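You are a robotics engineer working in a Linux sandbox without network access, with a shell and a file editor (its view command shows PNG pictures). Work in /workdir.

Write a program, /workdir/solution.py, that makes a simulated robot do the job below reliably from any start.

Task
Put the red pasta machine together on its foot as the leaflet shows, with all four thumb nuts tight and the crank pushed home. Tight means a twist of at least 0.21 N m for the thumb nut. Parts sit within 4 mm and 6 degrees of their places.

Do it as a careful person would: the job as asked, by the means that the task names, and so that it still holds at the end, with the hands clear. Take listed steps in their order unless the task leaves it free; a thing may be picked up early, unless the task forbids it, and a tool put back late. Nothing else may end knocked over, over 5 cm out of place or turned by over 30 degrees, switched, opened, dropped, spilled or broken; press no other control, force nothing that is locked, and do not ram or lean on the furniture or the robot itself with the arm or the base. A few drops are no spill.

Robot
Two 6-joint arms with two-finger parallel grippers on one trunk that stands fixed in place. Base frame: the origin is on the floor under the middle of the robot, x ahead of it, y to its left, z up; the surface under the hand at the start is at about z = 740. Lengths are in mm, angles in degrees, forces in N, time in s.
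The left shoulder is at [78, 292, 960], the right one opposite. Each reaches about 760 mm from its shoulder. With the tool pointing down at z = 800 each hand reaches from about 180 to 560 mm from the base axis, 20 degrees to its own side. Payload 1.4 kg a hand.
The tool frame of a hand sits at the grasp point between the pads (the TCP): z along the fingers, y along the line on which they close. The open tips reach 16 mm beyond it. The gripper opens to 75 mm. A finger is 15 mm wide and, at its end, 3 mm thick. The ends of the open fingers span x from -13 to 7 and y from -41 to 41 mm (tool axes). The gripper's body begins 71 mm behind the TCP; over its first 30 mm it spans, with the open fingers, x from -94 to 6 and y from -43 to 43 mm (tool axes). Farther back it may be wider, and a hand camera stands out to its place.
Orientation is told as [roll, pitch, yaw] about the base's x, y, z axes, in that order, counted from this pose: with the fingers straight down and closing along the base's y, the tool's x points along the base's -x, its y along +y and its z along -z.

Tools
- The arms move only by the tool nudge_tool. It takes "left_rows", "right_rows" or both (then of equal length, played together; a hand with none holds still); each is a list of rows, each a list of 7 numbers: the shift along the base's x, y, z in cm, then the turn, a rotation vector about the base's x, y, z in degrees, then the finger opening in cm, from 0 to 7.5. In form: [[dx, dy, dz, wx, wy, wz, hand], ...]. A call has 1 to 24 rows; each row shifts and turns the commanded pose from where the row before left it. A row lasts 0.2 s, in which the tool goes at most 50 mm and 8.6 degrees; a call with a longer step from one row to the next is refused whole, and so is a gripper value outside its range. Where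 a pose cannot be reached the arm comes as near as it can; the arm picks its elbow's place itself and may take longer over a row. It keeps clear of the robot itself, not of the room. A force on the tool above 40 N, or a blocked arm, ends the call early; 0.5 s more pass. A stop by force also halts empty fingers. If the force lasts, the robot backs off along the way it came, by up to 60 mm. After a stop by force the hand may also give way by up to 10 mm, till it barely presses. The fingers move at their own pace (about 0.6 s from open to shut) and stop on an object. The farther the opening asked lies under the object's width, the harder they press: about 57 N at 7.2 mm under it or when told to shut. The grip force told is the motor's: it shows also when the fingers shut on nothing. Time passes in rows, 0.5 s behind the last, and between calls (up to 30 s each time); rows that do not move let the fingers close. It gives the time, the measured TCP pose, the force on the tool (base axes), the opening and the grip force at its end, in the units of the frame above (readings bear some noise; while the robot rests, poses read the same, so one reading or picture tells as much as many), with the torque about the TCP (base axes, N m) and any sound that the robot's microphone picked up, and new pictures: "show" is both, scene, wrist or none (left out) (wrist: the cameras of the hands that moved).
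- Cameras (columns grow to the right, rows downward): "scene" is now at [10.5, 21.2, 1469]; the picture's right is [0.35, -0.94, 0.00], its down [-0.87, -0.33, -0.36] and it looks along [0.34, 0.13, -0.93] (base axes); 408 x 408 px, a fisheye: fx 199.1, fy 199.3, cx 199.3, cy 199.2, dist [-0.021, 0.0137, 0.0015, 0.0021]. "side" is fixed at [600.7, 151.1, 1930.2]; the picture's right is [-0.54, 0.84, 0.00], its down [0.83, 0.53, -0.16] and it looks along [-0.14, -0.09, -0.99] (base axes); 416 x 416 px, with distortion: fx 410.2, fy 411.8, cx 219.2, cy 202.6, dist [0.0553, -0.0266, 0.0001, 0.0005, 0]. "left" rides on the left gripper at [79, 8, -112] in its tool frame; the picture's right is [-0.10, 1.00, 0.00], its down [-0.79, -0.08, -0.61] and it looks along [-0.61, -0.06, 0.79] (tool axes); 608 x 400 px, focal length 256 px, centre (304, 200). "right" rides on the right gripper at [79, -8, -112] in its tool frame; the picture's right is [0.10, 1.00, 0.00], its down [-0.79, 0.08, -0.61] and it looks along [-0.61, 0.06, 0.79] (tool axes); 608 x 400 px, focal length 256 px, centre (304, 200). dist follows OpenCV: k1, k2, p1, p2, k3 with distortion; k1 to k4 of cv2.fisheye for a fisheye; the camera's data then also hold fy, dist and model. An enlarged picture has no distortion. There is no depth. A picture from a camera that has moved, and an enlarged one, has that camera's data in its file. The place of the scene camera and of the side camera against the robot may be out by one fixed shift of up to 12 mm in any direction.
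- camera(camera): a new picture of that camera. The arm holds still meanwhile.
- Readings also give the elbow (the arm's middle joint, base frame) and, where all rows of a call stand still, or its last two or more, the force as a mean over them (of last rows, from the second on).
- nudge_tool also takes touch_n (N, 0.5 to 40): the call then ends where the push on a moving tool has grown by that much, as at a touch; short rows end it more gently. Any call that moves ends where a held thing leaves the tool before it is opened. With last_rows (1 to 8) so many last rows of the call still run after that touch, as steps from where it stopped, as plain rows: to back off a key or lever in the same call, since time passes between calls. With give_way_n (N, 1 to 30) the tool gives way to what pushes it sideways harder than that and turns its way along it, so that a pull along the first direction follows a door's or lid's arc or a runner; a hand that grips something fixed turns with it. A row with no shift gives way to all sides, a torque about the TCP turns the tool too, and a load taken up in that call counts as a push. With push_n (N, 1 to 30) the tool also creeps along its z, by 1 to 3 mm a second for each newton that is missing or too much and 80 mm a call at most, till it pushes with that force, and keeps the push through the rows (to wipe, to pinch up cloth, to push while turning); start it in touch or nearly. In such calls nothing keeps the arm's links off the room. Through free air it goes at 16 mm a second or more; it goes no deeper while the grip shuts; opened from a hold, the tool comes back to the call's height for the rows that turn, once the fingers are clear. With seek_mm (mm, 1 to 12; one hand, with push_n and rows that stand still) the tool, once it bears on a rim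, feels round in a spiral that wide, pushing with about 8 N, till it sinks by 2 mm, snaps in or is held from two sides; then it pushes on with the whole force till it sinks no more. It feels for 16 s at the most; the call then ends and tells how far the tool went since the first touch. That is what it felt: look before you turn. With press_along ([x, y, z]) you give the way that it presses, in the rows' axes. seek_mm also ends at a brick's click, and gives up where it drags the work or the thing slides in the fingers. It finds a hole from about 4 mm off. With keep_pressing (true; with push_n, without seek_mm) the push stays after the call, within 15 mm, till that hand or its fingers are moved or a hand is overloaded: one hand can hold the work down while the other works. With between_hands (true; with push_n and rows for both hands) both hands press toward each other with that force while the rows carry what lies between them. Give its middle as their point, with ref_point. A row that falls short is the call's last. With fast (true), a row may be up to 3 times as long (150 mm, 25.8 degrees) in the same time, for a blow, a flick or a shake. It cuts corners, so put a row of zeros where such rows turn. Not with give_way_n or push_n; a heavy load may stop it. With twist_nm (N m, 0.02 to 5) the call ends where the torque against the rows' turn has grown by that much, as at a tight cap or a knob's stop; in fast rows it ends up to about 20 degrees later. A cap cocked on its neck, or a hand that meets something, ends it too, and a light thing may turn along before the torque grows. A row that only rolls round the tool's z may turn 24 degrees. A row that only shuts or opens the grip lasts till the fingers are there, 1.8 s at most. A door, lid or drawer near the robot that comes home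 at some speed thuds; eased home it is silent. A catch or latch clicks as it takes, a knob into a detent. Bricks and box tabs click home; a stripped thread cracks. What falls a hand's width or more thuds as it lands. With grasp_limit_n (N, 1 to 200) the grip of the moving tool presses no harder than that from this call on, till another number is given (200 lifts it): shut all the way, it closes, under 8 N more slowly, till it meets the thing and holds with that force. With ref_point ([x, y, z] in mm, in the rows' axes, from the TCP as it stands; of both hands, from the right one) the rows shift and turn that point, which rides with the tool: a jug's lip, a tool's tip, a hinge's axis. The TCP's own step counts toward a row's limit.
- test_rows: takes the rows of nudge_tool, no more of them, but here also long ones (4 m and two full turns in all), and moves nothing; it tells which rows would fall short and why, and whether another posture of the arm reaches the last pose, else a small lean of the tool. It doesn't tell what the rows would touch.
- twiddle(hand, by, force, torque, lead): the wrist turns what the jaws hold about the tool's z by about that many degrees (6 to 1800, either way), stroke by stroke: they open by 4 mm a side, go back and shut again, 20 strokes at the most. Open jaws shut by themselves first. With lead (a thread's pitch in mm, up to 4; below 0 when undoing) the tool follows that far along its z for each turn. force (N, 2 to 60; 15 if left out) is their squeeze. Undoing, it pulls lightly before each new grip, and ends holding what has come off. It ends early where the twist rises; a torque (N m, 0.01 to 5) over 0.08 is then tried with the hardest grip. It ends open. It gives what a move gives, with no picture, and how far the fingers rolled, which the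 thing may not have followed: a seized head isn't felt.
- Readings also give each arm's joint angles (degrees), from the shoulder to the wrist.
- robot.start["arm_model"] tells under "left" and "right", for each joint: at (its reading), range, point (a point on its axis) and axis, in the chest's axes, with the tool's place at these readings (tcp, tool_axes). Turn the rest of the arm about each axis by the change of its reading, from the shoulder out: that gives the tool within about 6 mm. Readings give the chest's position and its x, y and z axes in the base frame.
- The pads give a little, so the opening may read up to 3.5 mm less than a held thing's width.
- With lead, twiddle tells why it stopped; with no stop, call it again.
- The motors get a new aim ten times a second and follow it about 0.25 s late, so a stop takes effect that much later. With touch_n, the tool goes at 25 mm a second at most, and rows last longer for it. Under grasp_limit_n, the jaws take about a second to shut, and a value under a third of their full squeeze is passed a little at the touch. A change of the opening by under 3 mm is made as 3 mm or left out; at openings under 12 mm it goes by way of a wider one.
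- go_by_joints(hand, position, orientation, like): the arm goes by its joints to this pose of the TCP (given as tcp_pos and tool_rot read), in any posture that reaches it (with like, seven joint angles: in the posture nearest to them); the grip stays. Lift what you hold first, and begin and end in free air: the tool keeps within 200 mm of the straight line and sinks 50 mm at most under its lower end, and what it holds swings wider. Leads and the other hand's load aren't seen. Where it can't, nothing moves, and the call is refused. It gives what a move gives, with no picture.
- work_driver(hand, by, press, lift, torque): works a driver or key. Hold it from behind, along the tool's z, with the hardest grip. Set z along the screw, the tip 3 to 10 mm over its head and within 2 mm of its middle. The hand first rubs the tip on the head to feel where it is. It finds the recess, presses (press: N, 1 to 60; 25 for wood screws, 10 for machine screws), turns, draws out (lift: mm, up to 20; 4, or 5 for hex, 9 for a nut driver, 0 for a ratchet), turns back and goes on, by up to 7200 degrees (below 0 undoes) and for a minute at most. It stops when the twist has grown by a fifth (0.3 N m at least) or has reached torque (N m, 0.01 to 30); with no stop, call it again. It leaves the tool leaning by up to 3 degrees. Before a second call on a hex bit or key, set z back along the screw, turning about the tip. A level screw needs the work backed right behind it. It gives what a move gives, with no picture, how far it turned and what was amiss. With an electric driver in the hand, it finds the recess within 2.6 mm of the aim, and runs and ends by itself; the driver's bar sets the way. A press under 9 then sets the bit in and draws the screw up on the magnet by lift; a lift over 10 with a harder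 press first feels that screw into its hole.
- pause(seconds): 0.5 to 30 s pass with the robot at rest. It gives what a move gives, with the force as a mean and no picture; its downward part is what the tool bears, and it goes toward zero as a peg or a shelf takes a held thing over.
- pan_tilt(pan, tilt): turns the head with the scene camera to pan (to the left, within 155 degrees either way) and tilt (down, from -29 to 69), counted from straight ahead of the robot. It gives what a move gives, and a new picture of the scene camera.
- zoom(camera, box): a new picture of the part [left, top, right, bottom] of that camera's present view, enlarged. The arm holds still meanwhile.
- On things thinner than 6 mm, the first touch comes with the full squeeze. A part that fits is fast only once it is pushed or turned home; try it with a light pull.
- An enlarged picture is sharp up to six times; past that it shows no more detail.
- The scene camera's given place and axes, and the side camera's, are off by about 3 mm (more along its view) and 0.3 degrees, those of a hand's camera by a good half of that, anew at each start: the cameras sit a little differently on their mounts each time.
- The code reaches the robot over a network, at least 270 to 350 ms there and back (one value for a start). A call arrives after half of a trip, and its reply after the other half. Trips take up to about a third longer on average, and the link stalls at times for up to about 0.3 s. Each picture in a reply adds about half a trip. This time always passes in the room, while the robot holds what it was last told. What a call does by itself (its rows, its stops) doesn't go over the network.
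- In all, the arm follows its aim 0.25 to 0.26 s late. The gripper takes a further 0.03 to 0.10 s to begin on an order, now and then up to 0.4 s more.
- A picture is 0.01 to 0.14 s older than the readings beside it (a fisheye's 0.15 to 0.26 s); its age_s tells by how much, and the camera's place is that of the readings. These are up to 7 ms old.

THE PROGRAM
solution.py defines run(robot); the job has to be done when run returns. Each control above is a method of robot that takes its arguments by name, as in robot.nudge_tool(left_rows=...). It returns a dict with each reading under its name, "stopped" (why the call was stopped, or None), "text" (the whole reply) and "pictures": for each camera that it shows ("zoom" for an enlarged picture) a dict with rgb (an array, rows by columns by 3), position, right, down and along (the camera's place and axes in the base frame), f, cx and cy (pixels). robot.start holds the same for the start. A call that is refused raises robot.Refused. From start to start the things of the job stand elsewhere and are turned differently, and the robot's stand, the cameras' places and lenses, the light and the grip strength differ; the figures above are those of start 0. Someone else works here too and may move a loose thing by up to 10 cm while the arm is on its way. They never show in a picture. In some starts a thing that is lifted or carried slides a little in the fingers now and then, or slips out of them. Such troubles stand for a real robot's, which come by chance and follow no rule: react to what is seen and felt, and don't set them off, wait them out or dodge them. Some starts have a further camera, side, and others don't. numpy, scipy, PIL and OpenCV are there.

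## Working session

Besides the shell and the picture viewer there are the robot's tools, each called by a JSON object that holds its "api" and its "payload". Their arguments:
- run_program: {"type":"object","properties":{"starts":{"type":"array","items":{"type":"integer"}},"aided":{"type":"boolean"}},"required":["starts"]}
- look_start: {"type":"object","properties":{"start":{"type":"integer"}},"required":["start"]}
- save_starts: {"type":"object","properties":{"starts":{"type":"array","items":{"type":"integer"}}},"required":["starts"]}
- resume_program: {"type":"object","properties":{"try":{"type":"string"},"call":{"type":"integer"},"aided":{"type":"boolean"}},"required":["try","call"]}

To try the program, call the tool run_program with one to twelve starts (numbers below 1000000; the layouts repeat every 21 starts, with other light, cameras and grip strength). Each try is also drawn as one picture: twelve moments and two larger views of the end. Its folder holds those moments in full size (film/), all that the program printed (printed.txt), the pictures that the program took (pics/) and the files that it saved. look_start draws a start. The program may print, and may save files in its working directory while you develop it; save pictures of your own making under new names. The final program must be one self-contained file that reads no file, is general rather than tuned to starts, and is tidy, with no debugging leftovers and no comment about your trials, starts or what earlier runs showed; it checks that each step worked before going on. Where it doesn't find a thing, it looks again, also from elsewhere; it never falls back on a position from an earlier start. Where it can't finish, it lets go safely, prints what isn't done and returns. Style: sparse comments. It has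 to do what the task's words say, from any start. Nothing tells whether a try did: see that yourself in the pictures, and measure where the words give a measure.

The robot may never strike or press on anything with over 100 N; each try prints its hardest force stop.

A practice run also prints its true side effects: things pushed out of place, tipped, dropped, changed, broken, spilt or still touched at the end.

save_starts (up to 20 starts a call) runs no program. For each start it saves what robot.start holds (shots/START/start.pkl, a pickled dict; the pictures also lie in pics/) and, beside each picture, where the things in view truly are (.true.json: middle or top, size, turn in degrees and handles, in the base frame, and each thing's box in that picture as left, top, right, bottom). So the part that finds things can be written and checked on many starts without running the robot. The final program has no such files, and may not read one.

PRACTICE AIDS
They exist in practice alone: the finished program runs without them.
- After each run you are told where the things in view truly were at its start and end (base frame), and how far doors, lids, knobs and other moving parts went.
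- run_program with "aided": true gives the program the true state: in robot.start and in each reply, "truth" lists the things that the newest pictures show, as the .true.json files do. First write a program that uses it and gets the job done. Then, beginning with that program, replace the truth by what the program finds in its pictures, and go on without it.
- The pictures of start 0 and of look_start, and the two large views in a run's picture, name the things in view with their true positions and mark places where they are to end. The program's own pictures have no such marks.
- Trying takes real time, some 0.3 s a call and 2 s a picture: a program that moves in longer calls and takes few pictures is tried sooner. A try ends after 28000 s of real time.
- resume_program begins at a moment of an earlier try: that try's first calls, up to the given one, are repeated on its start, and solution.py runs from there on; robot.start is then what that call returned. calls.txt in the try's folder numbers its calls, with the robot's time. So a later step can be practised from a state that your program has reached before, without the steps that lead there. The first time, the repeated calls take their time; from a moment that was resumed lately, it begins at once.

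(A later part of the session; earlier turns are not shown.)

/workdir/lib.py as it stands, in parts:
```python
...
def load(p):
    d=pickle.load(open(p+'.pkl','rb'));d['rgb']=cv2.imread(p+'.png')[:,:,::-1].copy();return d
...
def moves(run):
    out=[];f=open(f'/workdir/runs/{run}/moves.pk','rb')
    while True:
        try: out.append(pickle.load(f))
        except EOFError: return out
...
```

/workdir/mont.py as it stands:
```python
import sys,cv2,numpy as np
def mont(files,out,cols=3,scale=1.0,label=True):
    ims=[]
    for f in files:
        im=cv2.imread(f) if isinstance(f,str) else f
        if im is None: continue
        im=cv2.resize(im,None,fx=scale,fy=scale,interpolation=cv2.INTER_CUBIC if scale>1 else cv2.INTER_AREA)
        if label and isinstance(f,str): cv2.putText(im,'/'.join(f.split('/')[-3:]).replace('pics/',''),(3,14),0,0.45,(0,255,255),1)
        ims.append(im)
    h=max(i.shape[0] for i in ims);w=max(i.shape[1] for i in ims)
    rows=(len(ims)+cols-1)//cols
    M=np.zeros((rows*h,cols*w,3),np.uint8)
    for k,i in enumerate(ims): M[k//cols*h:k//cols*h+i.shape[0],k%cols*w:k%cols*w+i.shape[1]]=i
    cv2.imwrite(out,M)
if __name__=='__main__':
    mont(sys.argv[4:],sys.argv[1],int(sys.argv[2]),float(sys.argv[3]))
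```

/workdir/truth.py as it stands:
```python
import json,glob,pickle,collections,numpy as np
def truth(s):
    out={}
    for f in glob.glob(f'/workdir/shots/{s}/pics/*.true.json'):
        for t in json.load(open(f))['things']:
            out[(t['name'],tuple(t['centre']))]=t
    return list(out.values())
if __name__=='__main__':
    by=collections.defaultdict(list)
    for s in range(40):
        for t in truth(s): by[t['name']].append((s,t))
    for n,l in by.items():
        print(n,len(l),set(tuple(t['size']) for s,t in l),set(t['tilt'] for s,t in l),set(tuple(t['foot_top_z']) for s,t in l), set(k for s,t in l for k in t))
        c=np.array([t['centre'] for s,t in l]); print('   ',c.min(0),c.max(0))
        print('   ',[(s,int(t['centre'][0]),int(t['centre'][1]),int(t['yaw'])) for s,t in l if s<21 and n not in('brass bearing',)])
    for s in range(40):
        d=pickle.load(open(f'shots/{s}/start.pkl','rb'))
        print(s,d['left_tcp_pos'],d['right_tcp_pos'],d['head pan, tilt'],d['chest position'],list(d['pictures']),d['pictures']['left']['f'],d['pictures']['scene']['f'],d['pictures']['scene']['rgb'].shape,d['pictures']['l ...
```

```bash
cd /workdir && cat src/f_bench.py; cat x1.py | tail -50; cat ed.py lg.sh ov.sh
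```

```text
# ---------------------------------------------------------------- what stands on the table

FRAMES = ('dial frame', 'crank frame')
PARTS = {'dial frame': 1, 'crank frame': 1, 'chute': 1, 'scraper': 2, 'bearing': 4, 'roller': 2, 'yoke': 2, 'nut': 4,
         'hopper': 1, 'crank': 1}
MAIN_MATERIAL = {'dial frame': RED, 'crank frame': RED, 'yoke': RED, 'bearing': BRASS, 'scraper': BLUE, 'crank': WOOD,
                 'chute': PALE, 'hopper': PALE, 'roller': PALE, 'nut': BLACK}
# After how many degrees about the upright a part looks the same again.
PERIOD = {'scraper': 180, 'bearing': 180, 'roller': 180, 'yoke': 180, 'hopper': 180, 'nut': 30}
# The ways a part can lie, the usual one first.
FRAME_RESTS = [EYE, rx(90), rx(-70), rx(180), ry(90)]
RESTS = {'dial frame': FRAME_RESTS, 'crank frame': FRAME_RESTS, 'chute': [EYE, ry(90), ry(206)],
         'scraper': [EYE, ry(90), ry(180)], 'bearing': [EYE, rx(90), ry(90), rx(180)], 'roller': [EYE],
         'yoke': [EYE, rx(90), rx(168)], 'nut': [EYE, rx(180), rx(90)], 'hopper': [EYE, rx(180), ry(70)],
         'crank': [ry(-90), ry(90)]}


def nearest_rest(thing):
    return max(RESTS[thing.kind], key=lambda rest: rest[2] @ thing.place[2, :3])


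def levelled(thing):
    """The turn of a part that lies flat about as this one does."""
    rest = nearest_rest(thing)
    return rz(yaw_of(thing.place[:3, :3] @ rest.T)) @ rest


class Sighting:
    def __init__(self, view, kind, place, fit):
        area, agreement, self.shown, _ = view.match(SHAPES[kind], [place], 0)[0]
        self.kind, self.place, self.fit, self.quality, self.agreement = kind, place, fit, fit.quality, agreement
        self.score, self.outline = area * fit.quality, fit.count * (fit.quality - 0.55) / view.scale(fit.centre)
        self.worth, self.sharp = self.score + 6 * self.outline, fit.quality > 0.62 and self.outline > 8 and agreement > -0.4
        self.good = agreement > 0.2 and fit.quality > 0.52 and agreement + fit.quality > 0.95 and self.shown > 0.12


class Bench:
    """The table, the walls beside it and the things on it."""

    def __init__(self):
        self.things, self.phantoms, self.fixtures, self.walls, self.table = [], [], {}, [], None

    @property
    def foot(self):
        return self.fixtures['foot']

    def bodies(self, but=()):
        return [t.body() for t in [*self.fixtures.values(), *self.things] if t not in but]

    def missing(self):
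        kinds = [t.kind for t in self.things]
        short = [kind for kind, count in PARTS.items() if kinds.count(kind) < count]
        return list(dict.fromkeys([*FRAMES, *short])) if set(short) & set(FRAMES) else short

    def on_table(self, points, margin=0.0):
        place, half = self.table
        return (np.abs(apply(inv(place), points)[..., :2]) < half - margin).all(-1)

    def floor(self, points):
        """The height of what a thing would rest on, under each point."""
        if 'rack' not in self.fixtures:
            return np.full(points.shape[:-1], TABLE_Z)
        board = SHAPES['rack'].pieces[0].high
        return TABLE_Z + board[2] * (np.abs(apply(inv(self.fixtures['rack'].place), points)) < board)[..., :2].all(-1)

    def rested(self, shape, turn, at, rock=False):
        """The pose of a shape that rests with its middle above a point; with rock, it tips along its length."""
        places = []
        for tip in np.arange(-14, 15, 1.0) if rock else [0]:
            tipped = rot(unit(np.cross(UP, turn[:, 1])) * tip) @ turn
            place = pose(tipped, np.r_[at[:2], 0] - tipped @ shape.middle)
            points = apply(place, shape.at if rock else shape.corners)
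            lift = np.max((self.floor(points) if rock else TABLE_Z) - points[:, 2])
            places.append((lift, shifted(place, lift * UP)))
        return min(places, key=lambda p: p[0])[1]

    def near_rack(self, shape, place):
        return self.floor(apply(place, shape.at[::4])).max() > TABLE_Z

    def slid(self, view, shape, place, shift, rise=0.001):
        """The place moved so that it shifts by so many pixels: over the table, and by the share rise up or down."""
        middle = apply(place, shape.middle)
        ray = view.rays(view.pixels(middle) + shift)
        weighted = ray / (1, 1, rise ** 2)
        return shifted(place, view.eye + ray * (weighted @ (middle - view.eye)) / (weighted @ ray) - middle)

    def sight(self, view, kind, place, screens, sway=0.0):
        """Settles a guess at a part on the picture's edges and rates it; sway is the camera's doubt in height."""
        shape = SHAPES[kind]
        middle = apply(place, shape.middle)
        raised = shifted(place, view.ground(view.pixels(middle), middle[2] + 8) - middle)
        loose = kind in ('scraper', 'roller') and self.near_rack(shape, raised)
        place = raised if loose else place
        first, tilt = int(np.clip(4 * view.scale(place[:3, 3]), 6, 14)), 0.3 + sway / 2
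        for _ in range(1 + loose):
            if loose:
                level = rot(np.cross(UP, place[:3, 1]) * np.degrees(place[2, 1])) @ place[:3, :3]
                pixel = view.pixels(apply(place, shape.middle))
                for _ in range(2):
                    place = self.rested(shape, level, view.ground(pixel, apply(place, shape.middle)[2]), True)
            doubt = spread(rz(yaw_of(place)), 6, 6, 0.3 + sway * (1 + loose), tilt + 3 * loose,
                           tilt + 10 * loose * (kind == 'scraper'), 8)
            fit = view.fit([(shape, place)], doubt, screens, reaches=(first, first * 2 // 3, 4))
            place = fit.motion @ place
        return Sighting(view, kind, place, fit)

    def settle(self, view, kind, place, screens, doubt):
        """The same for a part whose place is known within some mm."""
        first = int(np.clip(1.5 * doubt * view.scale(place[:3, 3]), 6, 16))
        tilt = 0.3 * doubt + 4 * (kind == 'scraper')
        covariance = spread(rz(yaw_of(place)), doubt, doubt, 0.5 * doubt, 0.3 * doubt, tilt, doubt)
        fit = view.fit([(SHAPES[kind], place)], covariance, screens, reaches=(first, first * 2 // 3, 5, 4))
        return Sighting(view, kind, fit.motion @ place, fit)

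    def refind(self, view, thing, screens, doubt):
        """The best sighting of a part that lies within some mm of where it was, and at about the same height."""
        starts, height = [thing.place], thing.middle()[2]
        for reach, step in ((4.5, 0), (2, 1), (1.5, 0.6), (1, 0.3))[:4 if doubt > 3 else 2]:
            middle = apply(starts[-1], thing.shape.middle)
            places = [nudged(starts[-1], np.r_[0, 0, 0, yaw * UP], middle) for yaw in np.unique(np.array([-1, 0, 1]) * step * doubt)]
            (*_, shift), best = max(zip(view.match(thing.shape, places, reach * doubt), places), key=lambda r: r[0][0] * (1 + r[0][1]))
            starts.append(self.slid(view, thing.shape, best, shift, 0.25))
        ray = unit(apply(starts[-1], thing.shape.middle) - view.eye)
        starts += [shifted(starts[-1], s * 0.8 * doubt * ray / max(-ray[2], 0.4)) for s in BOTH]
        return max((self.settle(view, thing.kind, start, screens, doubt) for start in starts),
                   key=lambda s: s.worth - 0.06 * abs(s.worth) * ((apply(s.place, thing.shape.middle)[2] - height) / doubt) ** 2)

    def in_machine(self, thing):
        return thing.middle()[2] > TABLE_Z + 35 and (np.abs(apply(inv(self.foot.place), thing.middle())[:2]) < (88, 108)).all()

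    def search(self, view, kind, turns, pixel, reach, screens, sway=0.0, tries=3):
        """The best sightings of a part in one of these turns, near a pixel."""
        shape = SHAPES[kind]
        height = apply(self.rested(shape, turns[0], UP), shape.middle)[2]
        places = [self.rested(shape, turn, view.ground(pixel, height)) for turn in turns]
        ranked = sorted(zip(view.match(shape, places, reach), places), key=lambda r: -r[0][0])
        chosen = []
        for (area, agreement, _, shift), place in ranked:
            if len(chosen) < tries and area > 0.6 * ranked[0][0][0] and agreement > 0.15 and all(
                    norm(offset(place, other)[3:]) > 20 for other, _ in chosen):
                chosen.append((place, self.slid(view, shape, place, shift)))
        return [self.sight(view, kind, place, screens, sway) for _, place in chosen]

    def turns(self, kind, rest):
        step = min(30.0, 420 / SHAPES[kind].radius)
        period = PERIOD.get(kind, 360) if rest[2, 2] ** 2 > 0.99 else 360
        return [rz(yaw) @ rest for yaw in np.linspace(0, period, int(period / step), endpoint=False)]

    def prepare(self, view, screens):
        """Sets a picture up for finding parts: only the table counts, and not what is known on it."""
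        view.classify()
        y, x = np.mgrid[:view.size[1]:4, :view.size[0]:4]
        within = self.on_table(view.ground(np.dstack([x, y]), TABLE_Z + 4), 2)
        within = cv2.resize(np.uint8(within), tuple(view.size), interpolation=cv2.INTER_NEAREST)
        view.hidden |= (within == 0) & (view.like[RED] < 0) & (view.like[BLUE] < 0)
        view.hide([body for body in screens if body[0] is not SHAPES['rack']])
        if 'rack' in self.fixtures:
            board = np.zeros_like(view.hidden)
            view.paint(board, self.fixtures['rack'].body(), 1)
            view.like[WOOD][cv2.dilate(board, np.ones((5, 5), np.uint8)) > 0] = 0

    def discover(self, view, screens=(), sway=0.0, fallen=False):
        """Adds the missing parts that a picture shows; with fallen, also those that lie in another way."""
        screens = list(screens)
        self.prepare(view, self.bodies() + screens)
        found = []
        for material in dict.fromkeys(MAIN_MATERIAL.values()):
            spent = np.zeros_like(view.hidden)
            for _ in range(14):
                kinds = [k for k in self.missing() if MAIN_MATERIAL[k] == material]
                mask = np.uint8((view.like[material] > 0.2) & (view.hidden + spent == 0))
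                count, labels, stats, centres = cv2.connectedComponentsWithStats(
                    cv2.morphologyEx(mask, cv2.MORPH_OPEN, np.ones((3, 3), np.uint8)))
                if count < 2 or not kinds:
                    break
                blob = 1 + np.argmax(stats[1:, cv2.CC_STAT_AREA])
                if stats[blob, cv2.CC_STAT_AREA] < 40 * view.scale(view.ground(centres[blob])) ** 2:
                    break
                sightings = [s for kind in kinds for rest in RESTS[kind][:None if fallen else 1]
                             for s in self.search(view, kind, self.turns(kind, rest), centres[blob],
                                                  0.7 * SHAPES[kind].radius + 5, self.bodies() + screens, sway)]
                if globals().get('DEBUG'): print(material, view.ground(centres[blob]), stats[blob, 4], [(s.kind, round(s.agreement, 2), round(s.quality, 2), round(s.shown, 2), round(s.score)) for s in sightings])  # DEBUG
                least = (0.55 if material == BLACK else 0.3) * bool(fallen or sway)
                sightings = [s for s in sightings if s.good and s.shown > least and self.room_for(s)]
                if sightings:
                    best = max(sightings, key=lambda s: s.score)
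                    found.append(Thing(best.kind, best.place))
                    found[-1].sighting = best
                    self.things.append(found[-1])
                    view.hide([found[-1].body()])
                    view.hidden |= cv2.dilate(view.hidden, np.ones((7, 7), np.uint8)) & (labels == blob)
                else:
                    spent[labels == blob] = 1
        if any(t.kind in FRAMES for t in found):
            self.tell_frames_apart(view, [t for t in found if t.kind in FRAMES], screens)
        return found

    def room_for(self, sighting):
        points = apply(sighting.place, SHAPES[sighting.kind].at[::3])
        others = [body for body in self.bodies() if body[0] is not SHAPES['rack']]
        if any(t.kind == sighting.kind and norm(t.middle() - sighting.fit.centre) < 12 for t in self.phantoms):
            return False
        return self.on_table(points.mean(0)) and all(np.mean(s.distance(apply(inv(p), points)) < -2) < 0.2 for s, p in others)

    def find_fixture(self, view, kind, near, reach, yaws):
        shape = SHAPES[kind]
        for _ in range(2):
            places = [self.rested(shape, rz(yaw), near) for yaw in yaws]
            (_, agreement, _, shift), place = max(zip(view.match(shape, places, reach), places), key=lambda r: r[0][0])
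            place, reach = self.slid(view, shape, place, shift), 30
            near = apply(place, shape.middle)
        free = 10 if kind == 'foot' else 0.5
        fit = view.fit([(shape, place)], spread(EYE, 10, 10, free, 0.3, 0.3, 4), self.bodies(), reaches=(14, 9, 6, 4, 4))
        if agreement > 0.2 and fit.quality > 0.35:
            self.fixtures[kind] = Thing(kind, fit.motion @ place)
            self.fixtures[kind].sighting = (agreement, fit.quality)

    def find_table(self, view):
        green = cv2.morphologyEx(np.uint8(view.like[GREEN] > 0.6), cv2.MORPH_OPEN, np.ones((9, 9), np.uint8))
        _, labels, stats, _ = cv2.connectedComponentsWithStats(green)
        y, x = np.nonzero(labels == 1 + np.argmax(stats[1:, cv2.CC_STAT_AREA]))
        points = view.ground(np.c_[x, y][::7])
        centre, _, yaw = cv2.minAreaRect(np.float32(points[:, :2]))
        place = pose(rz((yaw + 45) % 90 - 45), (*centre, TABLE_Z))
        half = np.abs(apply(inv(place), points))[:, :2].max(0)
        self.table = place, half
        self.walls = [(place[:3, i], place[:3, i] @ place[:3, 3] + half[i]) for i in (0, 1)]

    def survey(self, view):
        """Reads the first picture of the whole table. The foot's known height sets the camera right."""
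        self.find_table(view.classify())
        self.prepare(view, [])
        self.find_fixture(view, 'foot', self.table[0][:3, 3], 300, np.arange(-30, 31, 3))
        if 'foot' not in self.fixtures:
            raise Trouble('the foot is not in sight')
        level = pose(rz(yaw_of(self.foot.place)), (*self.foot.place[:2, 3], TABLE_Z + FOOT_HEIGHT))
        view.place, self.foot.place = level @ inv(self.foot.place) @ view.place, level
        self.find_table(view)
        for kind, yaws in (('leaflet', np.arange(-20, 21, 2)), ('rack', np.arange(-45, 46, 3))):
            view.hide(self.bodies())
            self.find_fixture(view, kind, self.table[0][:3, 3] + (200 * (kind == 'leaflet'), 0, 0), 450, yaws)
        self.discover(view)

    def tell_frames_apart(self, view, frames, screens):
        """The side frames differ only in their boss, which may face away; evidence for kind and side adds up."""
        self.prepare(view, [*self.bodies(frames), *screens])
        for frame in frames:
            others = [*self.bodies([frame]), *screens]
            seen = [self.settle(view, kind, frame.place @ pose(rz(a)), others, 2) for kind in FRAMES for a in (0, 180)]
            log('     frames', [(round(s.score), round(s.outline), round(yaw_of(s.place))) for s in seen])  # DEBUG
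            if any(s.good for s in seen):
                frame.evidence += np.reshape([s.worth for s in seen], (2, 2)) * view.scale(frame.middle())
        both = [t for t in self.things if t.kind in FRAMES]
        orders = [kinds for kinds in itertools.permutations((0, 1), len(both))
                  if all(FRAMES[k] == t.kind for k, t in zip(kinds, both) if t.fitted)]
        for k, frame in zip(max(orders, key=lambda kinds: sum(t.evidence[k].max() for k, t in zip(kinds, both))), both):
            flip = not frame.fitted and frame.evidence[k, 1] > frame.evidence[k, 0]
            frame.become(FRAMES[k], frame.place @ pose(rz(180 * flip)))
            frame.evidence = np.roll(frame.evidence, int(flip), 1)
def crank_tests(self, arm, crank, seat):
    way = seat[:3, 1]; S = {}
    def zero(): S.update(t0=arm.tool(), q=arm.q, at=apply(inv(arm.tool()), seat[:3, 3]), f=0)
    def say(tag): log('   TEST', tag, offset(arm.tool(), S['t0']), arm.force, 'w', arm.width, true_of('crank', crank.middle()), 'click' in arm.heard)
    def to(g, hold=3):
        arm.send([arm.rest_aim(S['q'], np.r_[x * way, 0, 0, 0], S['at']) for x in [*np.linspace(S['f'], g, int(abs(g - S['f']) / 3) + 2)] + [g] * hold]); S['f'] = g; say('push %g' % g)
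    def pull():
        for g in (0, -6, 0, 10, 0): to(g)
    def raw(**k):
        r = arm.robot.nudge_tool(**{arm.name + '_rows': [[0, 0, 0, 0, 0, 0, 0]] * 15}, **k); arm.take(r, arm.read_tool(r)); arm.heard = r['text']; say(str(k))
        arm.command = arm.read_tool(r); arm.send([arm.rest_aim(S['q'])] * 3); arm.reset_command(); S['f'] = 0
    zero(); pull()
    arm.grip(26); g = shifted(arm.tool(), -5 * way); arm.follow(arm.line(g, 3)); arm.trim(g, apply(g, PINCH), np.eye(6) / 1.5, 2); arm.grip(0); say('regrip'); zero()
    for g in (15, 28, 36): to(g)
    pull()
    for k in (dict(push_n=30, press_along=way.round(3).tolist()), dict(push_n=25, seek_mm=2, press_along=way.round(3).tolist())):
        try: raw(**k); pull()
        except Exception as e: log('TEST failed', e)
    self.eyes.gauge_crank(arm, crank, seat)
    for out in (12, 24):
        for far in (-out, 0): arm.follow(arm.line(shifted(S['t0'], far * way), 3), free=False); say('moved %g' % far)
        for g in (10, 30): to(g)
        pull()
    self.eyes.gauge_crank(arm, crank, seat)
Hands.crank_tests = crank_tests
def short_job(job):
    L = START % 21; nuts = slots('nut')
    order = slots(*FRAMES) + slots('yoke')[:1] + [nuts[0]] + slots('crank')
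    if L in (4, 13): order = slots('crank frame', 'crank')
    if L == 10: order = slots(*FRAMES, 'chute', 'crank')
    if L == 1: order = slots(*FRAMES) + slots('yoke') + [nuts[3], nuts[0]] + slots('hopper')
    job.to_do = order + [s for st in STEPS for s in st if s not in order]; SETUP['until'] = 19 - len(order)
    Job.mount0 = Job.mount
    def patched(self, kind, seat):
        if kind == 'nut':
            goals = goals_for(kind, seat)
            hard = [t for t in self.bench.things if t.kind == kind and not t.fitted and not self.planner.plan(t, goals)]
            log('hard nuts', [t.middle() for t in hard])
            if hard and self.fetch(hard): return
        return self.mount0(kind, seat)
    Job.mount = patched
    job.work()
def mixed(job):
    if START % 21 in SETUP['short']: SETUP['secs'] = SETUP['short_secs']; short_job(job)
    else: job.work()
def sub(f,a,b,n=1):
    f='/workdir/'+(f if '/' in f or '.' in f else [x for x in __import__('glob').glob('src/%s*.py'%f,root_dir='/workdir')][0])
    s=open(f).read(); assert a in s,(f,a); open(f,'w').write(s.replace(a,b,n))
def cut(f,a,b,new):
    """replace from a up to (not including) b"""
    f='/workdir/'+(f if '/' in f or '.' in f else [x for x in __import__('glob').glob('src/%s*.py'%f,root_dir='/workdir')][0])
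    s=open(f).read(); i=s.index(a); j=s.index(b,i+1) if b else len(s); open(f,'w').write(s[:i]+new+s[j:])
#!/bin/bash
# lg.sh run from to [pattern]
awk -v a=$2 -v b=$3 '$1 ~ /^[0-9]+$/ && $1>=a && $1<=b' /workdir/runs/$1/log.txt | grep -E "${4:-.}" | sed -E 's/array//g; s/ +/ /g; s/\[ /[/g; s/ \]/]/g' | cut -c1-170
#!/bin/bash
grep -E "^ *[0-9]+ +[0-9]+ +(==|TROUBLE|FINI|DONE|REFUSED|found|forgot|TEXT)|Error" /workdir/runs/$1/log.txt | grep -v "torque grew\|stops so far\|found \[\]" | sed -E 's/array//g; s/ +/ /g; s/\[ /[/g; s/ \]/]/g; s/([0-9])\.[0-9]*/\1/g; s/ slant \[-?0 -?0 -?0\]//; s/ pinch.*//; s/ rough 0//; s/ gap 9//; s/; the commanded pose.*//' | cut -c1-130
```

```bash
cd /workdir && ls runs | tail -8; grep -E "== screw|height|tighten|TEXT" runs/023_start*/log.txt | grep -v "== push" | sed -E 's/array//g; s/ +/ /g; s/\[ /[/g; s/ \]/]/g; s/runs\/023_start//; s/\/log.txt//' | cut -c1-190 | head -90
```

```text
022_start43
022_start44
022_start49
022_start54
023_start46
023_start52
023_start64
023_start70
46: 111 236 TEXT None ['right hand out of reach, approached as far as the arm can: row 13 (row 13: joint 6 at its end (1 is at the shoulder); short by 0.0 mm and 0.0 degrees)']
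46: 119 268 TEXT None ['the right tool went since the first touch: [0.0, 0.6, -0.3]']
46: 141 319 TEXT stopped in row 11 (right hand): the arm was blocked; the commanded pose is now the measured one ['stopped in row 11 (right hand): the arm was blocked; the commanded pose is 
46: 222 500 TEXT None ['the right tool went since the first touch: [0.3, 0.2, 0.3]']
46: 343 759 TEXT None ['the right tool went since the first touch: [0.2, 0.2, 0.4]']
46: 365 811 TEXT stopped in row 11 (right hand): the arm was blocked; the commanded pose is now the measured one ['stopped in row 11 (right hand): the arm was blocked; the commanded pose is 
52: 108 305 TEXT stopped in row 8 (left hand): the held thing left the tool; the commanded pose is now the measured one ['heard: thud', 'stopped in row 8 (left hand): the held thing left the
52: 284 705 TEXT stopped in row 9 (right hand): the held thing left the tool; the commanded pose is now the measured one ['stopped in row 9 (right hand): the held thing left the tool; the co
64: 28 58 TEXT stopped in row 8 (left hand): the held thing left the tool; the commanded pose is now the measured one ['heard: thud', 'stopped in row 8 (left hand): the held thing left the t
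64: 247 491 == screw left lean 27 range 150
64: 254 506 height 5.93
64: 255 513 height 5.58
64: 256 520 height 5.22
64: 258 527 height 4.89
64: 259 535 height 4.53
64: 260 542 height 4.18
64: 263 551 height 3.72
64: 264 558 height 3.36
64: 265 566 height 3.01
64: 267 572 height 2.63
64: 268 580 height 2.28
64: 269 587 height 1.93
64: 271 594 height 1.54
64: 272 601 height 1.19
64: 273 608 height 0.83
64: 275 617 tighten False turned [2.46 7.52 -0.74 -0.41 0.13 -125.42] [0.24 0.05 0.11] [-4.5 0.1 -0.5]
64: 279 624 height 0.00
64: 281 632 tighten True turned [1.92 4.95 -0.6 -0.55 -3.14 -124.5] [0.42 -0.24 0.82] [-5.6 -2.6 0.4]
64: 284 637 height 0.00
64: 286 645 tighten False turned [2.3 6.57 -0.93 -0.61 0.16 -124.53] [0.12 -0.15 0.3] [-3.9 0.3 0.9]
64: 288 649 height 0.00
64: 290 656 tighten False turned [2.32 5.92 0.35 -0.85 0.05 -124.] [0.09 -0.13 0.37] [-4.5 0.1 0.3]
64: 293 660 height 0.00
64: 295 668 tighten False turned [2.03 7.21 -0.01 -0.71 0.1 -124.13] [0.18 -0.21 0.4] [-3.7 -1. 0.3]
64: 297 672 height 0.00
64: 299 679 tighten False turned [2.45 7.52 -0.45 -0.65 -0.11 -123.96] [0.14 -0.14 0.46] [-5.2 0.1 -0.6]
64: 301 683 height 0.00
64: 303 691 tighten False turned [2.78 7.06 -0.47 -0.86 0.15 -123.54] [0.14 -0.16 0.44] [-5.9 0.7 0.3]
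64: 306 695 height 0.00
64: 308 702 tighten True turned [2.21 8.02 -0.14 -0.89 0. -123.8] [0.17 -0.17 0.48] [-5.5 -0.4 -0.5]
64: 311 707 height 0.00
64: 313 714 tighten True turned [2.51 8.26 0.05 -0.67 0.13 -123.61] [0.17 -0.17 0.48] [-4.7 -0.5 0.2]
64: 353 781 == screw right lean 54 range 132
64: 358 791 height 5.54
64: 359 798 height 5.23
64: 360 805 height 4.92
64: 363 814 height 4.75
64: 364 820 height 4.43
64: 365 827 height 4.12
64: 369 838 height 3.88
64: 370 844 height 3.57
64: 371 851 height 3.26
64: 374 860 height 3.25
64: 375 866 height 2.94
64: 376 873 height 2.63
64: 379 882 height 2.46
64: 380 889 height 2.15
64: 381 896 height 1.84
64: 383 902 height 1.82
64: 384 910 height 1.51
64: 385 916 height 1.19
64: 388 925 height 1.10
64: 390 928 TEXT stopped in row 4 (right hand): the torque grew by the amount asked; the commanded pose is now the measured one ['stopped in row 4 (right hand): the torque grew by the amount
64: 390 928 tighten True stopped in row 4 (right hand): the torque grew by the amount asked; th turned [-0.74 -0.98 -0.32 -0.3 -0.18 -6.8] [0.29 0.37 -0.06] [-4.1 0.5 0.5]
64: 394 932 height 1.10
64: 396 940 TEXT stopped in row 22 (right hand): the torque grew by the amount asked; the commanded pose is now the measured one ['stopped in row 22 (right hand): the torque grew by the amou
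64: 396 940 tighten True stopped in row 22 (right hand): the torque grew by the amount asked; t turned [-9.53 12.6 -0.02 0.48 0.15 -114.46] [0.44 0.05 -0.09] [1. 0.7 3.8]
70: 253 510 == screw right lean 45 range 132
70: 258 519 height 5.42
70: 259 526 height 5.11
70: 260 533 height 4.80
70: 262 539 height 4.72
70: 263 546 height 4.41
70: 264 553 height 4.10
70: 266 560 height 4.00
70: 267 567 height 3.69
70: 268 574 height 3.38
70: 270 581 height 3.26
70: 271 588 height 2.95
70: 272 594 height 2.64
70: 274 601 height 2.54
70: 275 608 height 2.23
70: 276 615 height 1.92
70: 279 624 height 1.73
70: 280 630 height 1.41
70: 281 636 height 1.10
70: 285 647 height 0.95
70: 287 650 TEXT stopped in row 4 (right hand): the torque grew by the amount asked; the commanded pose is now the measured one ['stopped in row 4 (right hand): the torque grew by the amount
70: 287 650 tighten True stopped in row 4 (right hand): the torque grew by the amount asked; th turned [-0.63 -0.81 -0.58 -1.02 -0.64 -5.09] [0.07 0.13 -0.08] [-3.5 0.5 0.2]
70: 293 658 height 0.94
```

```bash
cd /workdir && ./lg.sh 023_start52 235 290 | grep -v pulse | cut -c1-200
```

```text
 235 596 travel right 36 rows; miss [0.06 -0.27 0.42 -0.59 0.12 0.28] [-0.18 0.36 1.05] bias [0.03 -0.22 -0.44 0.19 0.06 -0.02]
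 236 596 load [0.01 0.04 -0.06 -0.07 0.11 -0.1] q 0.78 n 1139
 237 600 set down at [1.9 4.62 1.76 0.74 -0.33 -0.23]
 239 603 CHECKPOINT 17
 239 603 == drag chute right [664.29 -274.45 757.61] [-25.98 -15. 0.] cost 11.7
 239 603 cpu 3.9
 241 615 travel right 27 rows; miss [-0.12 -0.09 -0.4 0.67 -0.21 -0.12] [-0.33 -0.72 2.18] bias [0.06 -0.18 -0.34 0.06 0.11 0.01]
 242 615 spot [(([-0.06, 2.39, -0.31, -0.04, -0.1 , 0.08]), 'agree 0.88 q 0.77 shown 0.97')]
 242 615 touch 4.3 [664.1 -272.04 757.5] [-0.65 -0.38 -0.66] 14 [-25.98 -15. 0.]
 244 618 spot [(([-0.54, -0.34, -0.94, -0.21, 1.19, 0.59]), 'agree 0.89 q 0.80 shown 1.00')]
 244 618 touch 4.3 [663.93 -272.31 756.55] [-0.65 -0.38 -0.66] 14 [-25.98 -15. 0.]
 245 620 above [-0.28 0.59 -1.77 0.01 0.35 -0.03] lean 41 [0.81 69.8 51.1 20.19 71.97 -17.16]
 246 623 dragged [-23.79 -13.33 1.21 -0.01 -0.63 -0.04] of [-25.98 -15. 0.] [-0.4 0.2 0.3]
 248 626 others [(5694, 167, np.True_, ([-0.01, 0. , 1.])), (5687, 149, np.True_, ([-0.01, 0. , 1.])), (453, -107, np.False_, ([-0.02, -0. , 1.])), (225, -95, np.False_, 
 248 626 spot [(([1.65, -3.1 , 1.23, 0.15, -1.2 , 0.19]), 'agree 0.85 q 0.79 shown 0.99')]
 248 626 CHECKPOINT 17
 248 626 == chute right from [641.07 -288.78 757.59] to [521.28 -54.11 794.] cost 14.8 final 1 rough 0 gap 9 lean 36 36 slant [0. 0. 0.] pinch [0. 20. 11.] [-1. -0. -0.]
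 249 628 reset moved [0.05 -0.01 0.03 -0.06 0.02 0.02]
 250 634 travel right 19 rows; miss [-0.05 0.47 -1.19 0.19 -0. -0.25] [2.62 -0.34 1.6] bias [0.06 -0.49 0.13 -0.16 0.05 0.05]
 251 634 spot [(([-0.49, 1.22, 1.87, -1.52, 1.7 , 0.28]), 'agree 0.97 q 0.89 shown 0.41')]
 251 634 TROUBLE out of reach
 251 634 CHECKPOINT 17
 251 634 == drag chute right [641.12 -286.7 758.53] [-12.99 -7.5 0.] cost 11.2
 251 634 cpu 6.1
 252 645 travel right 18 rows; miss [0.15 -0.17 0.81 -0.56 0.14 0.3] [-1.32 1.36 -2.22] bias [0.02 -0.45 -0.08 -0.02 0.02 -0.02]
 253 645 spot [(([2.56, 0.46, -1.78, 1.57, -1.63, -0.03]), 'agree 0.88 q 0.79 shown 1.00')]
 253 645 touch 4.3 [643.31 -286.76 757.36] [-0.72 -0.41 -0.56] 14 [-12.99 -7.5 0.]
 255 648 spot [(([0.49, 0.41, 0.41, -0.05, 0.05, 0.16]), 'agree 0.90 q 0.79 shown 1.00')]
 255 648 touch 4.3 [643.82 -286.33 757.77] [-0.72 -0.41 -0.56] 14 [-12.99 -7.5 0.]
 256 651 above [0.12 0.17 0.61 0.01 0.17 -0.02] lean 34 [0.42 70. 46.89 30.88 74.61 -19.52]
 257 653 dragged [-12.18 -8.08 0.78 -0.22 -0.36 -0.32] of [-12.99 -7.5 0.] [-2.4 0.1 -0.1]
 259 656 others [(5662, 156, np.True_, ([-0.01, 0. , 1.])), (5677, 147, np.True_, ([-0.01, 0. , 1.])), (798, -103, np.False_, ([-0.03, 0.02, 1.])), (1306, -111, np.False_
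 259 656 spot [(([0.98, -0.31, 0.08, 0.07, -0.05, -0.81]), 'agree 0.85 q 0.77 shown 1.00')]
 259 656 CHECKPOINT 17
 259 656 == chute right from [632.25 -294.77 757.63] to [521.28 -54.11 794.] cost 11.5 final 1 rough 0 gap 9 lean 27 27 slant [0. 0. 0.] pinch [0. 0. 9.5] [-1. -0. -0.]
 260 662 travel right 18 rows; miss [0.05 0.2 -0.29 0.46 0.1 -0.11] [-1.35 0.08 -0.61] bias [0.01 -0.59 0.16 -0.27 -0.01 0.]
 261 662 spot [(([0.33, 0.57, 3.25, -1.41, 1.66, 0.14]), 'agree 0.96 q 0.88 shown 0.89')]
 261 662 TROUBLE out of reach
 261 662 CHECKPOINT 17
 261 662 == chute right from [632.58 -293.47 758.84] to [521.28 -54.11 794.] cost 14.8 final 1 rough 0 gap 9 lean 36 36 slant [0. 0. 0.] pinch [0. 20. 9.5] [-1. -0. -0.]
 262 665 travel right 4 rows; miss [0.01 1.65 -0.3 0.32 -0.09 0.09] [-4.87 -0.14 -14.51] bias [0. -0.89 0.16 -0.35 0.01 -0.02]
 263 665 spot [(([1.71, -0.48, 1.62, -0.15, -0.34, -0.01]), 'agree 0.97 q 0.85 shown 0.68')]
 265 667 spot [(([-3.67, -1.6 , -3.64, -0.42, 0.71, -0.18]), 'agree 0.98 q 0.84 shown 0.58')]
 267 671 at 14 miss in tool [-4.51 3.62 -5.53 -0.64 -0.37 0.81]
 269 675 at 2 miss in tool [0.53 0.16 -0.71 -0.74 1.06 -0.12]
 270 676 grazed at [7.93 2.1 11.1 0.87 -1.7 0.53]
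 271 678 width 51.1 of 52
 273 680 load [-0.57 0.44 1.89 -0.91 1.36 1.23] q 0.74 n 1316
 273 680 goal [0. 0. 0. 0. 0. 0.] lean 36
 276 694 travel right 47 rows; miss [0.05 0.36 -0.71 0.64 -0.33 -0.04] [-0.78 1.19 0.38] bias [-0.01 -0.68 -0.04 -0.09 0.07 0.02]
 277 694 anchor [-1.42 1.98 -1.42 0.19 0.37 0.24] q 0.83 n 314
 277 694 load [-0.33 -1.77 0.75 -0.34 -0.3 -0.25] q 0.77 n 796
 279 696 anchor [-0.73 0.81 -1.51 0.27 0.25 0.] q 0.83 n 477
 279 696 load [0.12 1.43 -0.69 0.32 0.13 0.31] q 0.78 n 1175
 279 696 aim [1.67 0.39 11.14 0.26 -0.55 0.22] miss 0.7
 280 698 aim [0.46 -0.4 0.55 -0.17 0.59 -0.21] miss 0.6
 281 700 aim [1.67 -0.28 4.53 0.05 0.09 -0.12] miss 0.8
 282 700 anchor [1.13 0.58 0.33 -0.41 0.16 0.3] q 0.81 n 618
 282 700 load [-0.03 0.05 -0.11 -0.02 -0.07 -0.07] q 0.78 n 1177
 282 700 aim [0.53 -1.08 3.95 0.6 -0.04 -0.47] miss 1.5
 283 702 aim [0.51 -0.41 3.72 0.85 -0.16 -0.02] miss 0.8
 284 705 TEXT stopped in row 9 (right hand): the held thing left the tool; the commanded pose is now the measured one ['stopped in row 9 (right hand): the held thing left
 284 705 TROUBLE stopped in row 9 (right hand): the held thing left the tool; the commanded pose is now the measured one
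 286 709 CHECKPOINT 17
 287 710 reset moved [-0.1 -0. -0.08 0.02 0.02 -0.02]
 288 714 travel right 15 rows; miss [0.26 -0.59 0.19 -0.11 -0.26 -0.07] [-0.74 1.71 0.9] bias [-0.08 -0.31 -0.44 -0.11 0.1 0.04]
 289 718 travel left 10 rows; miss [0.23 -0.41 0.21 0.5 -0.04 -0.72] [-2.5 -1.33 -1.24] bias [-0.13 -0.3 -0.27 -0.06 -0.03 0.16]
 290 721 travel right 10 rows; miss [-0.11 -0.4 -0.33 0.3 0.19 0.32] [-2.67 -0.72 3.81] bias [-0.05 -0.21 -0.36 -0.18 0.05 0.04]
```

```bash
cd /workdir && cat lib.py | head -40; python - <<'E'
import pickle, numpy as np
np.set_printoptions(precision=2, suppress=True, linewidth=200)
f=open('runs/023_start52/moves.pk','rb')
while True:
    try: m=pickle.load(f)
    except EOFError: break
    if 260<=m['n']<=272: print(m['n'],m['by'],'q0',m['q0'],'aim',m['aims'][-2],'rest',m['aims'][-1],'q',m['q'],m['force'])
E
```

```text
import glob,pickle,sys,time,os
exec(''.join(open(f).read() for f in sorted(glob.glob('/workdir/src/*.py'))))
np.set_printoptions(precision=2,suppress=True,linewidth=200)
from truth import truth
from mont import mont
def load(p):
    d=pickle.load(open(p+'.pkl','rb'));d['rgb']=cv2.imread(p+'.png')[:,:,::-1].copy();return d
NAMES={'dial side frame':'dial frame','crank side frame':'crank frame','dough chute':'chute','steel roller':'roller','brass bearing':'bearing','thumb nut':'nut'}
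def true_things(s):
    out=[]
    for t in truth(s):
        k=NAMES.get(t['name'],t['name']);R=rz(t['yaw']+(270 if k=='crank frame' else 90))
        if k=='crank':R=R@ry(-90)
        m=SHAPES[k].middle.copy()
        if 'frame' in k:m[1]=6
        th=Thing(k,pose(R,np.array(t['centre'])-R@m));th.tilt=t['tilt'];out.append(th)
    return out
def draw(v,bodies,screens=(),k=1,im=None,col=(255,255,0)):
    if im is None: im=cv2.resize(v.rgb[:,:,::-1],None,fx=k,fy=k,interpolation=cv2.INTER_CUBIC)
    for p in v.edges(bodies,screens)[1]: cv2.circle(im,tuple(((p+.5)*k*8-4).astype(int)),5,col,-1,cv2.LINE_AA,3)
    return im
class FakeRobot:
    def __init__(s,n): s.start=pickle.load(open(f'/workdir/shots/{n}/start.pkl','rb'))
KNOWN={}
def world(s):
    T,F,table,walls=pickle.load(open(f'/workdir/sv/{s}.world','rb'));b=Bench();b.things=[Thing(k,p) for k,p in T];b.fixtures={k:Thing(k,p) for k,p in F.items()};b.table,b.walls=table,walls
    r=FakeRobot(s);P=Planner(b,[Arm(r,h) for h in SIDES]);P.known=KNOWN;return b,P
def lean(T): return round(angle(T[:3,2],-UP))
def named():
    d = {('shape', k): v for k, v in SHAPES.items()}; d.update({('finger', k): v for k, v in FINGERS.items()}); d['rail', 0] = RAIL
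    d.update({('class', k): v for k, v in globals().items() if isinstance(v, type)}); return d
def restore(path, robot=None):
    d = named(); d['robot', 0] = robot; d['none', 0] = None; d['dict', 0] = {}
    class U(pickle.Unpickler):
        def persistent_load(s, k): return d[k]
    return U(open(path, 'rb')).load()
def zoomfile(run,n):
    calls=[l.split() for l in open(f'{run}/calls.txt')];zs=[int(c[0]) for c in calls if c[-1]=='zoom'];fs=sorted(glob.glob(f'{run}/pics/*_zoom.png'),key=lambda f:int(os.path.basename(f).split('_')[0]))
    return fs[zs.index(n)-(len(zs)-len(fs))]
def noted(path):
260 follow q0 [ -0.46  60.98  57.14  29.52  74.52 -20.13] aim [  5.29  73.7   29.91  63.62 115.66  68.65] rest [  4.78  71.55  30.67  62.29 114.61  67.85] q [  4.81  72.28  30.3   62.9  114.69  67.76] [ 4.6 -0.4  0. ]
262 follow q0 [  4.81  72.28  30.3   62.9  114.69  67.76] aim [  6.5   74.42  30.69  57.57 125.01  65.6 ] rest [  6.    72.27  30.69  58.86 123.97  66.41] q [  6.    74.5   30.24  59.45 123.88  66.49] [ 6.3  1.1 -1.3]
264 follow q0 [  6.    74.5   30.24  59.45 123.88  66.49] aim [  5.36  70.93  36.29  51.23 125.15  65.38] rest [  5.87  72.97  35.55  52.55 124.1   66.2 ] q [  5.91  73.09  35.7   51.91 124.18  66.1 ] [-4.2 -0.9  0.6]
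266 pulse q0 [  5.91  73.09  35.7   51.91 124.18  66.1 ] aim [  5.91  75.42  35.78  54.35 125.58  67.2 ] rest [  5.91  73.45  35.78  53.13 124.54  66.39] q [  5.91  73.62  35.11  53.31 124.43  66.19] [ 1.8 -0.8  0.9]
267 pulse q0 [  5.91  73.62  35.11  53.31 124.43  66.19] aim [  5.91  76.13  35.19  54.7  125.69  67.4 ] rest [  5.91  73.77  35.19  53.54 124.56  66.45] q [  5.99  73.63  35.35  53.24 124.49  66.81] [-1.5 -0.1 -0.4]
268 follow q0 [  5.99  73.63  35.35  53.24 124.49  66.81] aim [  5.31  76.12  37.9   49.72 123.37  65.49] rest [  5.82  74.15  37.19  50.94 124.41  66.29] q [  5.92  73.93  38.6   51.68 124.4   66.41] [-4.3  0.3 -0.4]
269 pulse q0 [  5.92  73.93  38.6   51.68 124.4   66.41] aim [  4.85  73.24  38.68  48.81 121.83  65.06] rest [  5.35  73.24  38.68  50.03 122.87  65.87] q [  5.53  74.09  38.4   50.22 123.05  65.76] [6.2 0.9 1.3]
270 press q0 [  5.53  74.09  38.4   50.22 123.05  65.76] aim [  5.81  76.43  37.42  50.42 124.4   66.29] rest [  5.81  74.47  37.42  50.42 124.4   66.29] q [  5.72  74.2   36.6   50.2  123.57  65.8 ] [-0.5 -0.7 -0.1]
271 grip q0 [  5.72  74.2   36.6   50.2  123.57  65.8 ] aim [  5.72  73.5   36.68  50.1  123.57  65.81] rest [  5.72  73.5   36.68  50.1  123.57  65.81] q [  5.74  74.12  36.68  50.16 123.62  65.79] [ 3.7  1.1 -0.2]
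272 follow q0 [  5.74  74.12  36.68  50.16 123.62  65.79] aim [  6.37  68.96  29.72  59.21 123.88  66.79] rest [  5.87  70.96  30.43  57.99 123.88  65.98] q [  5.75  71.65  32.93  57.7  123.62  65.79] [ 4.8  1.2 -1.2]
```

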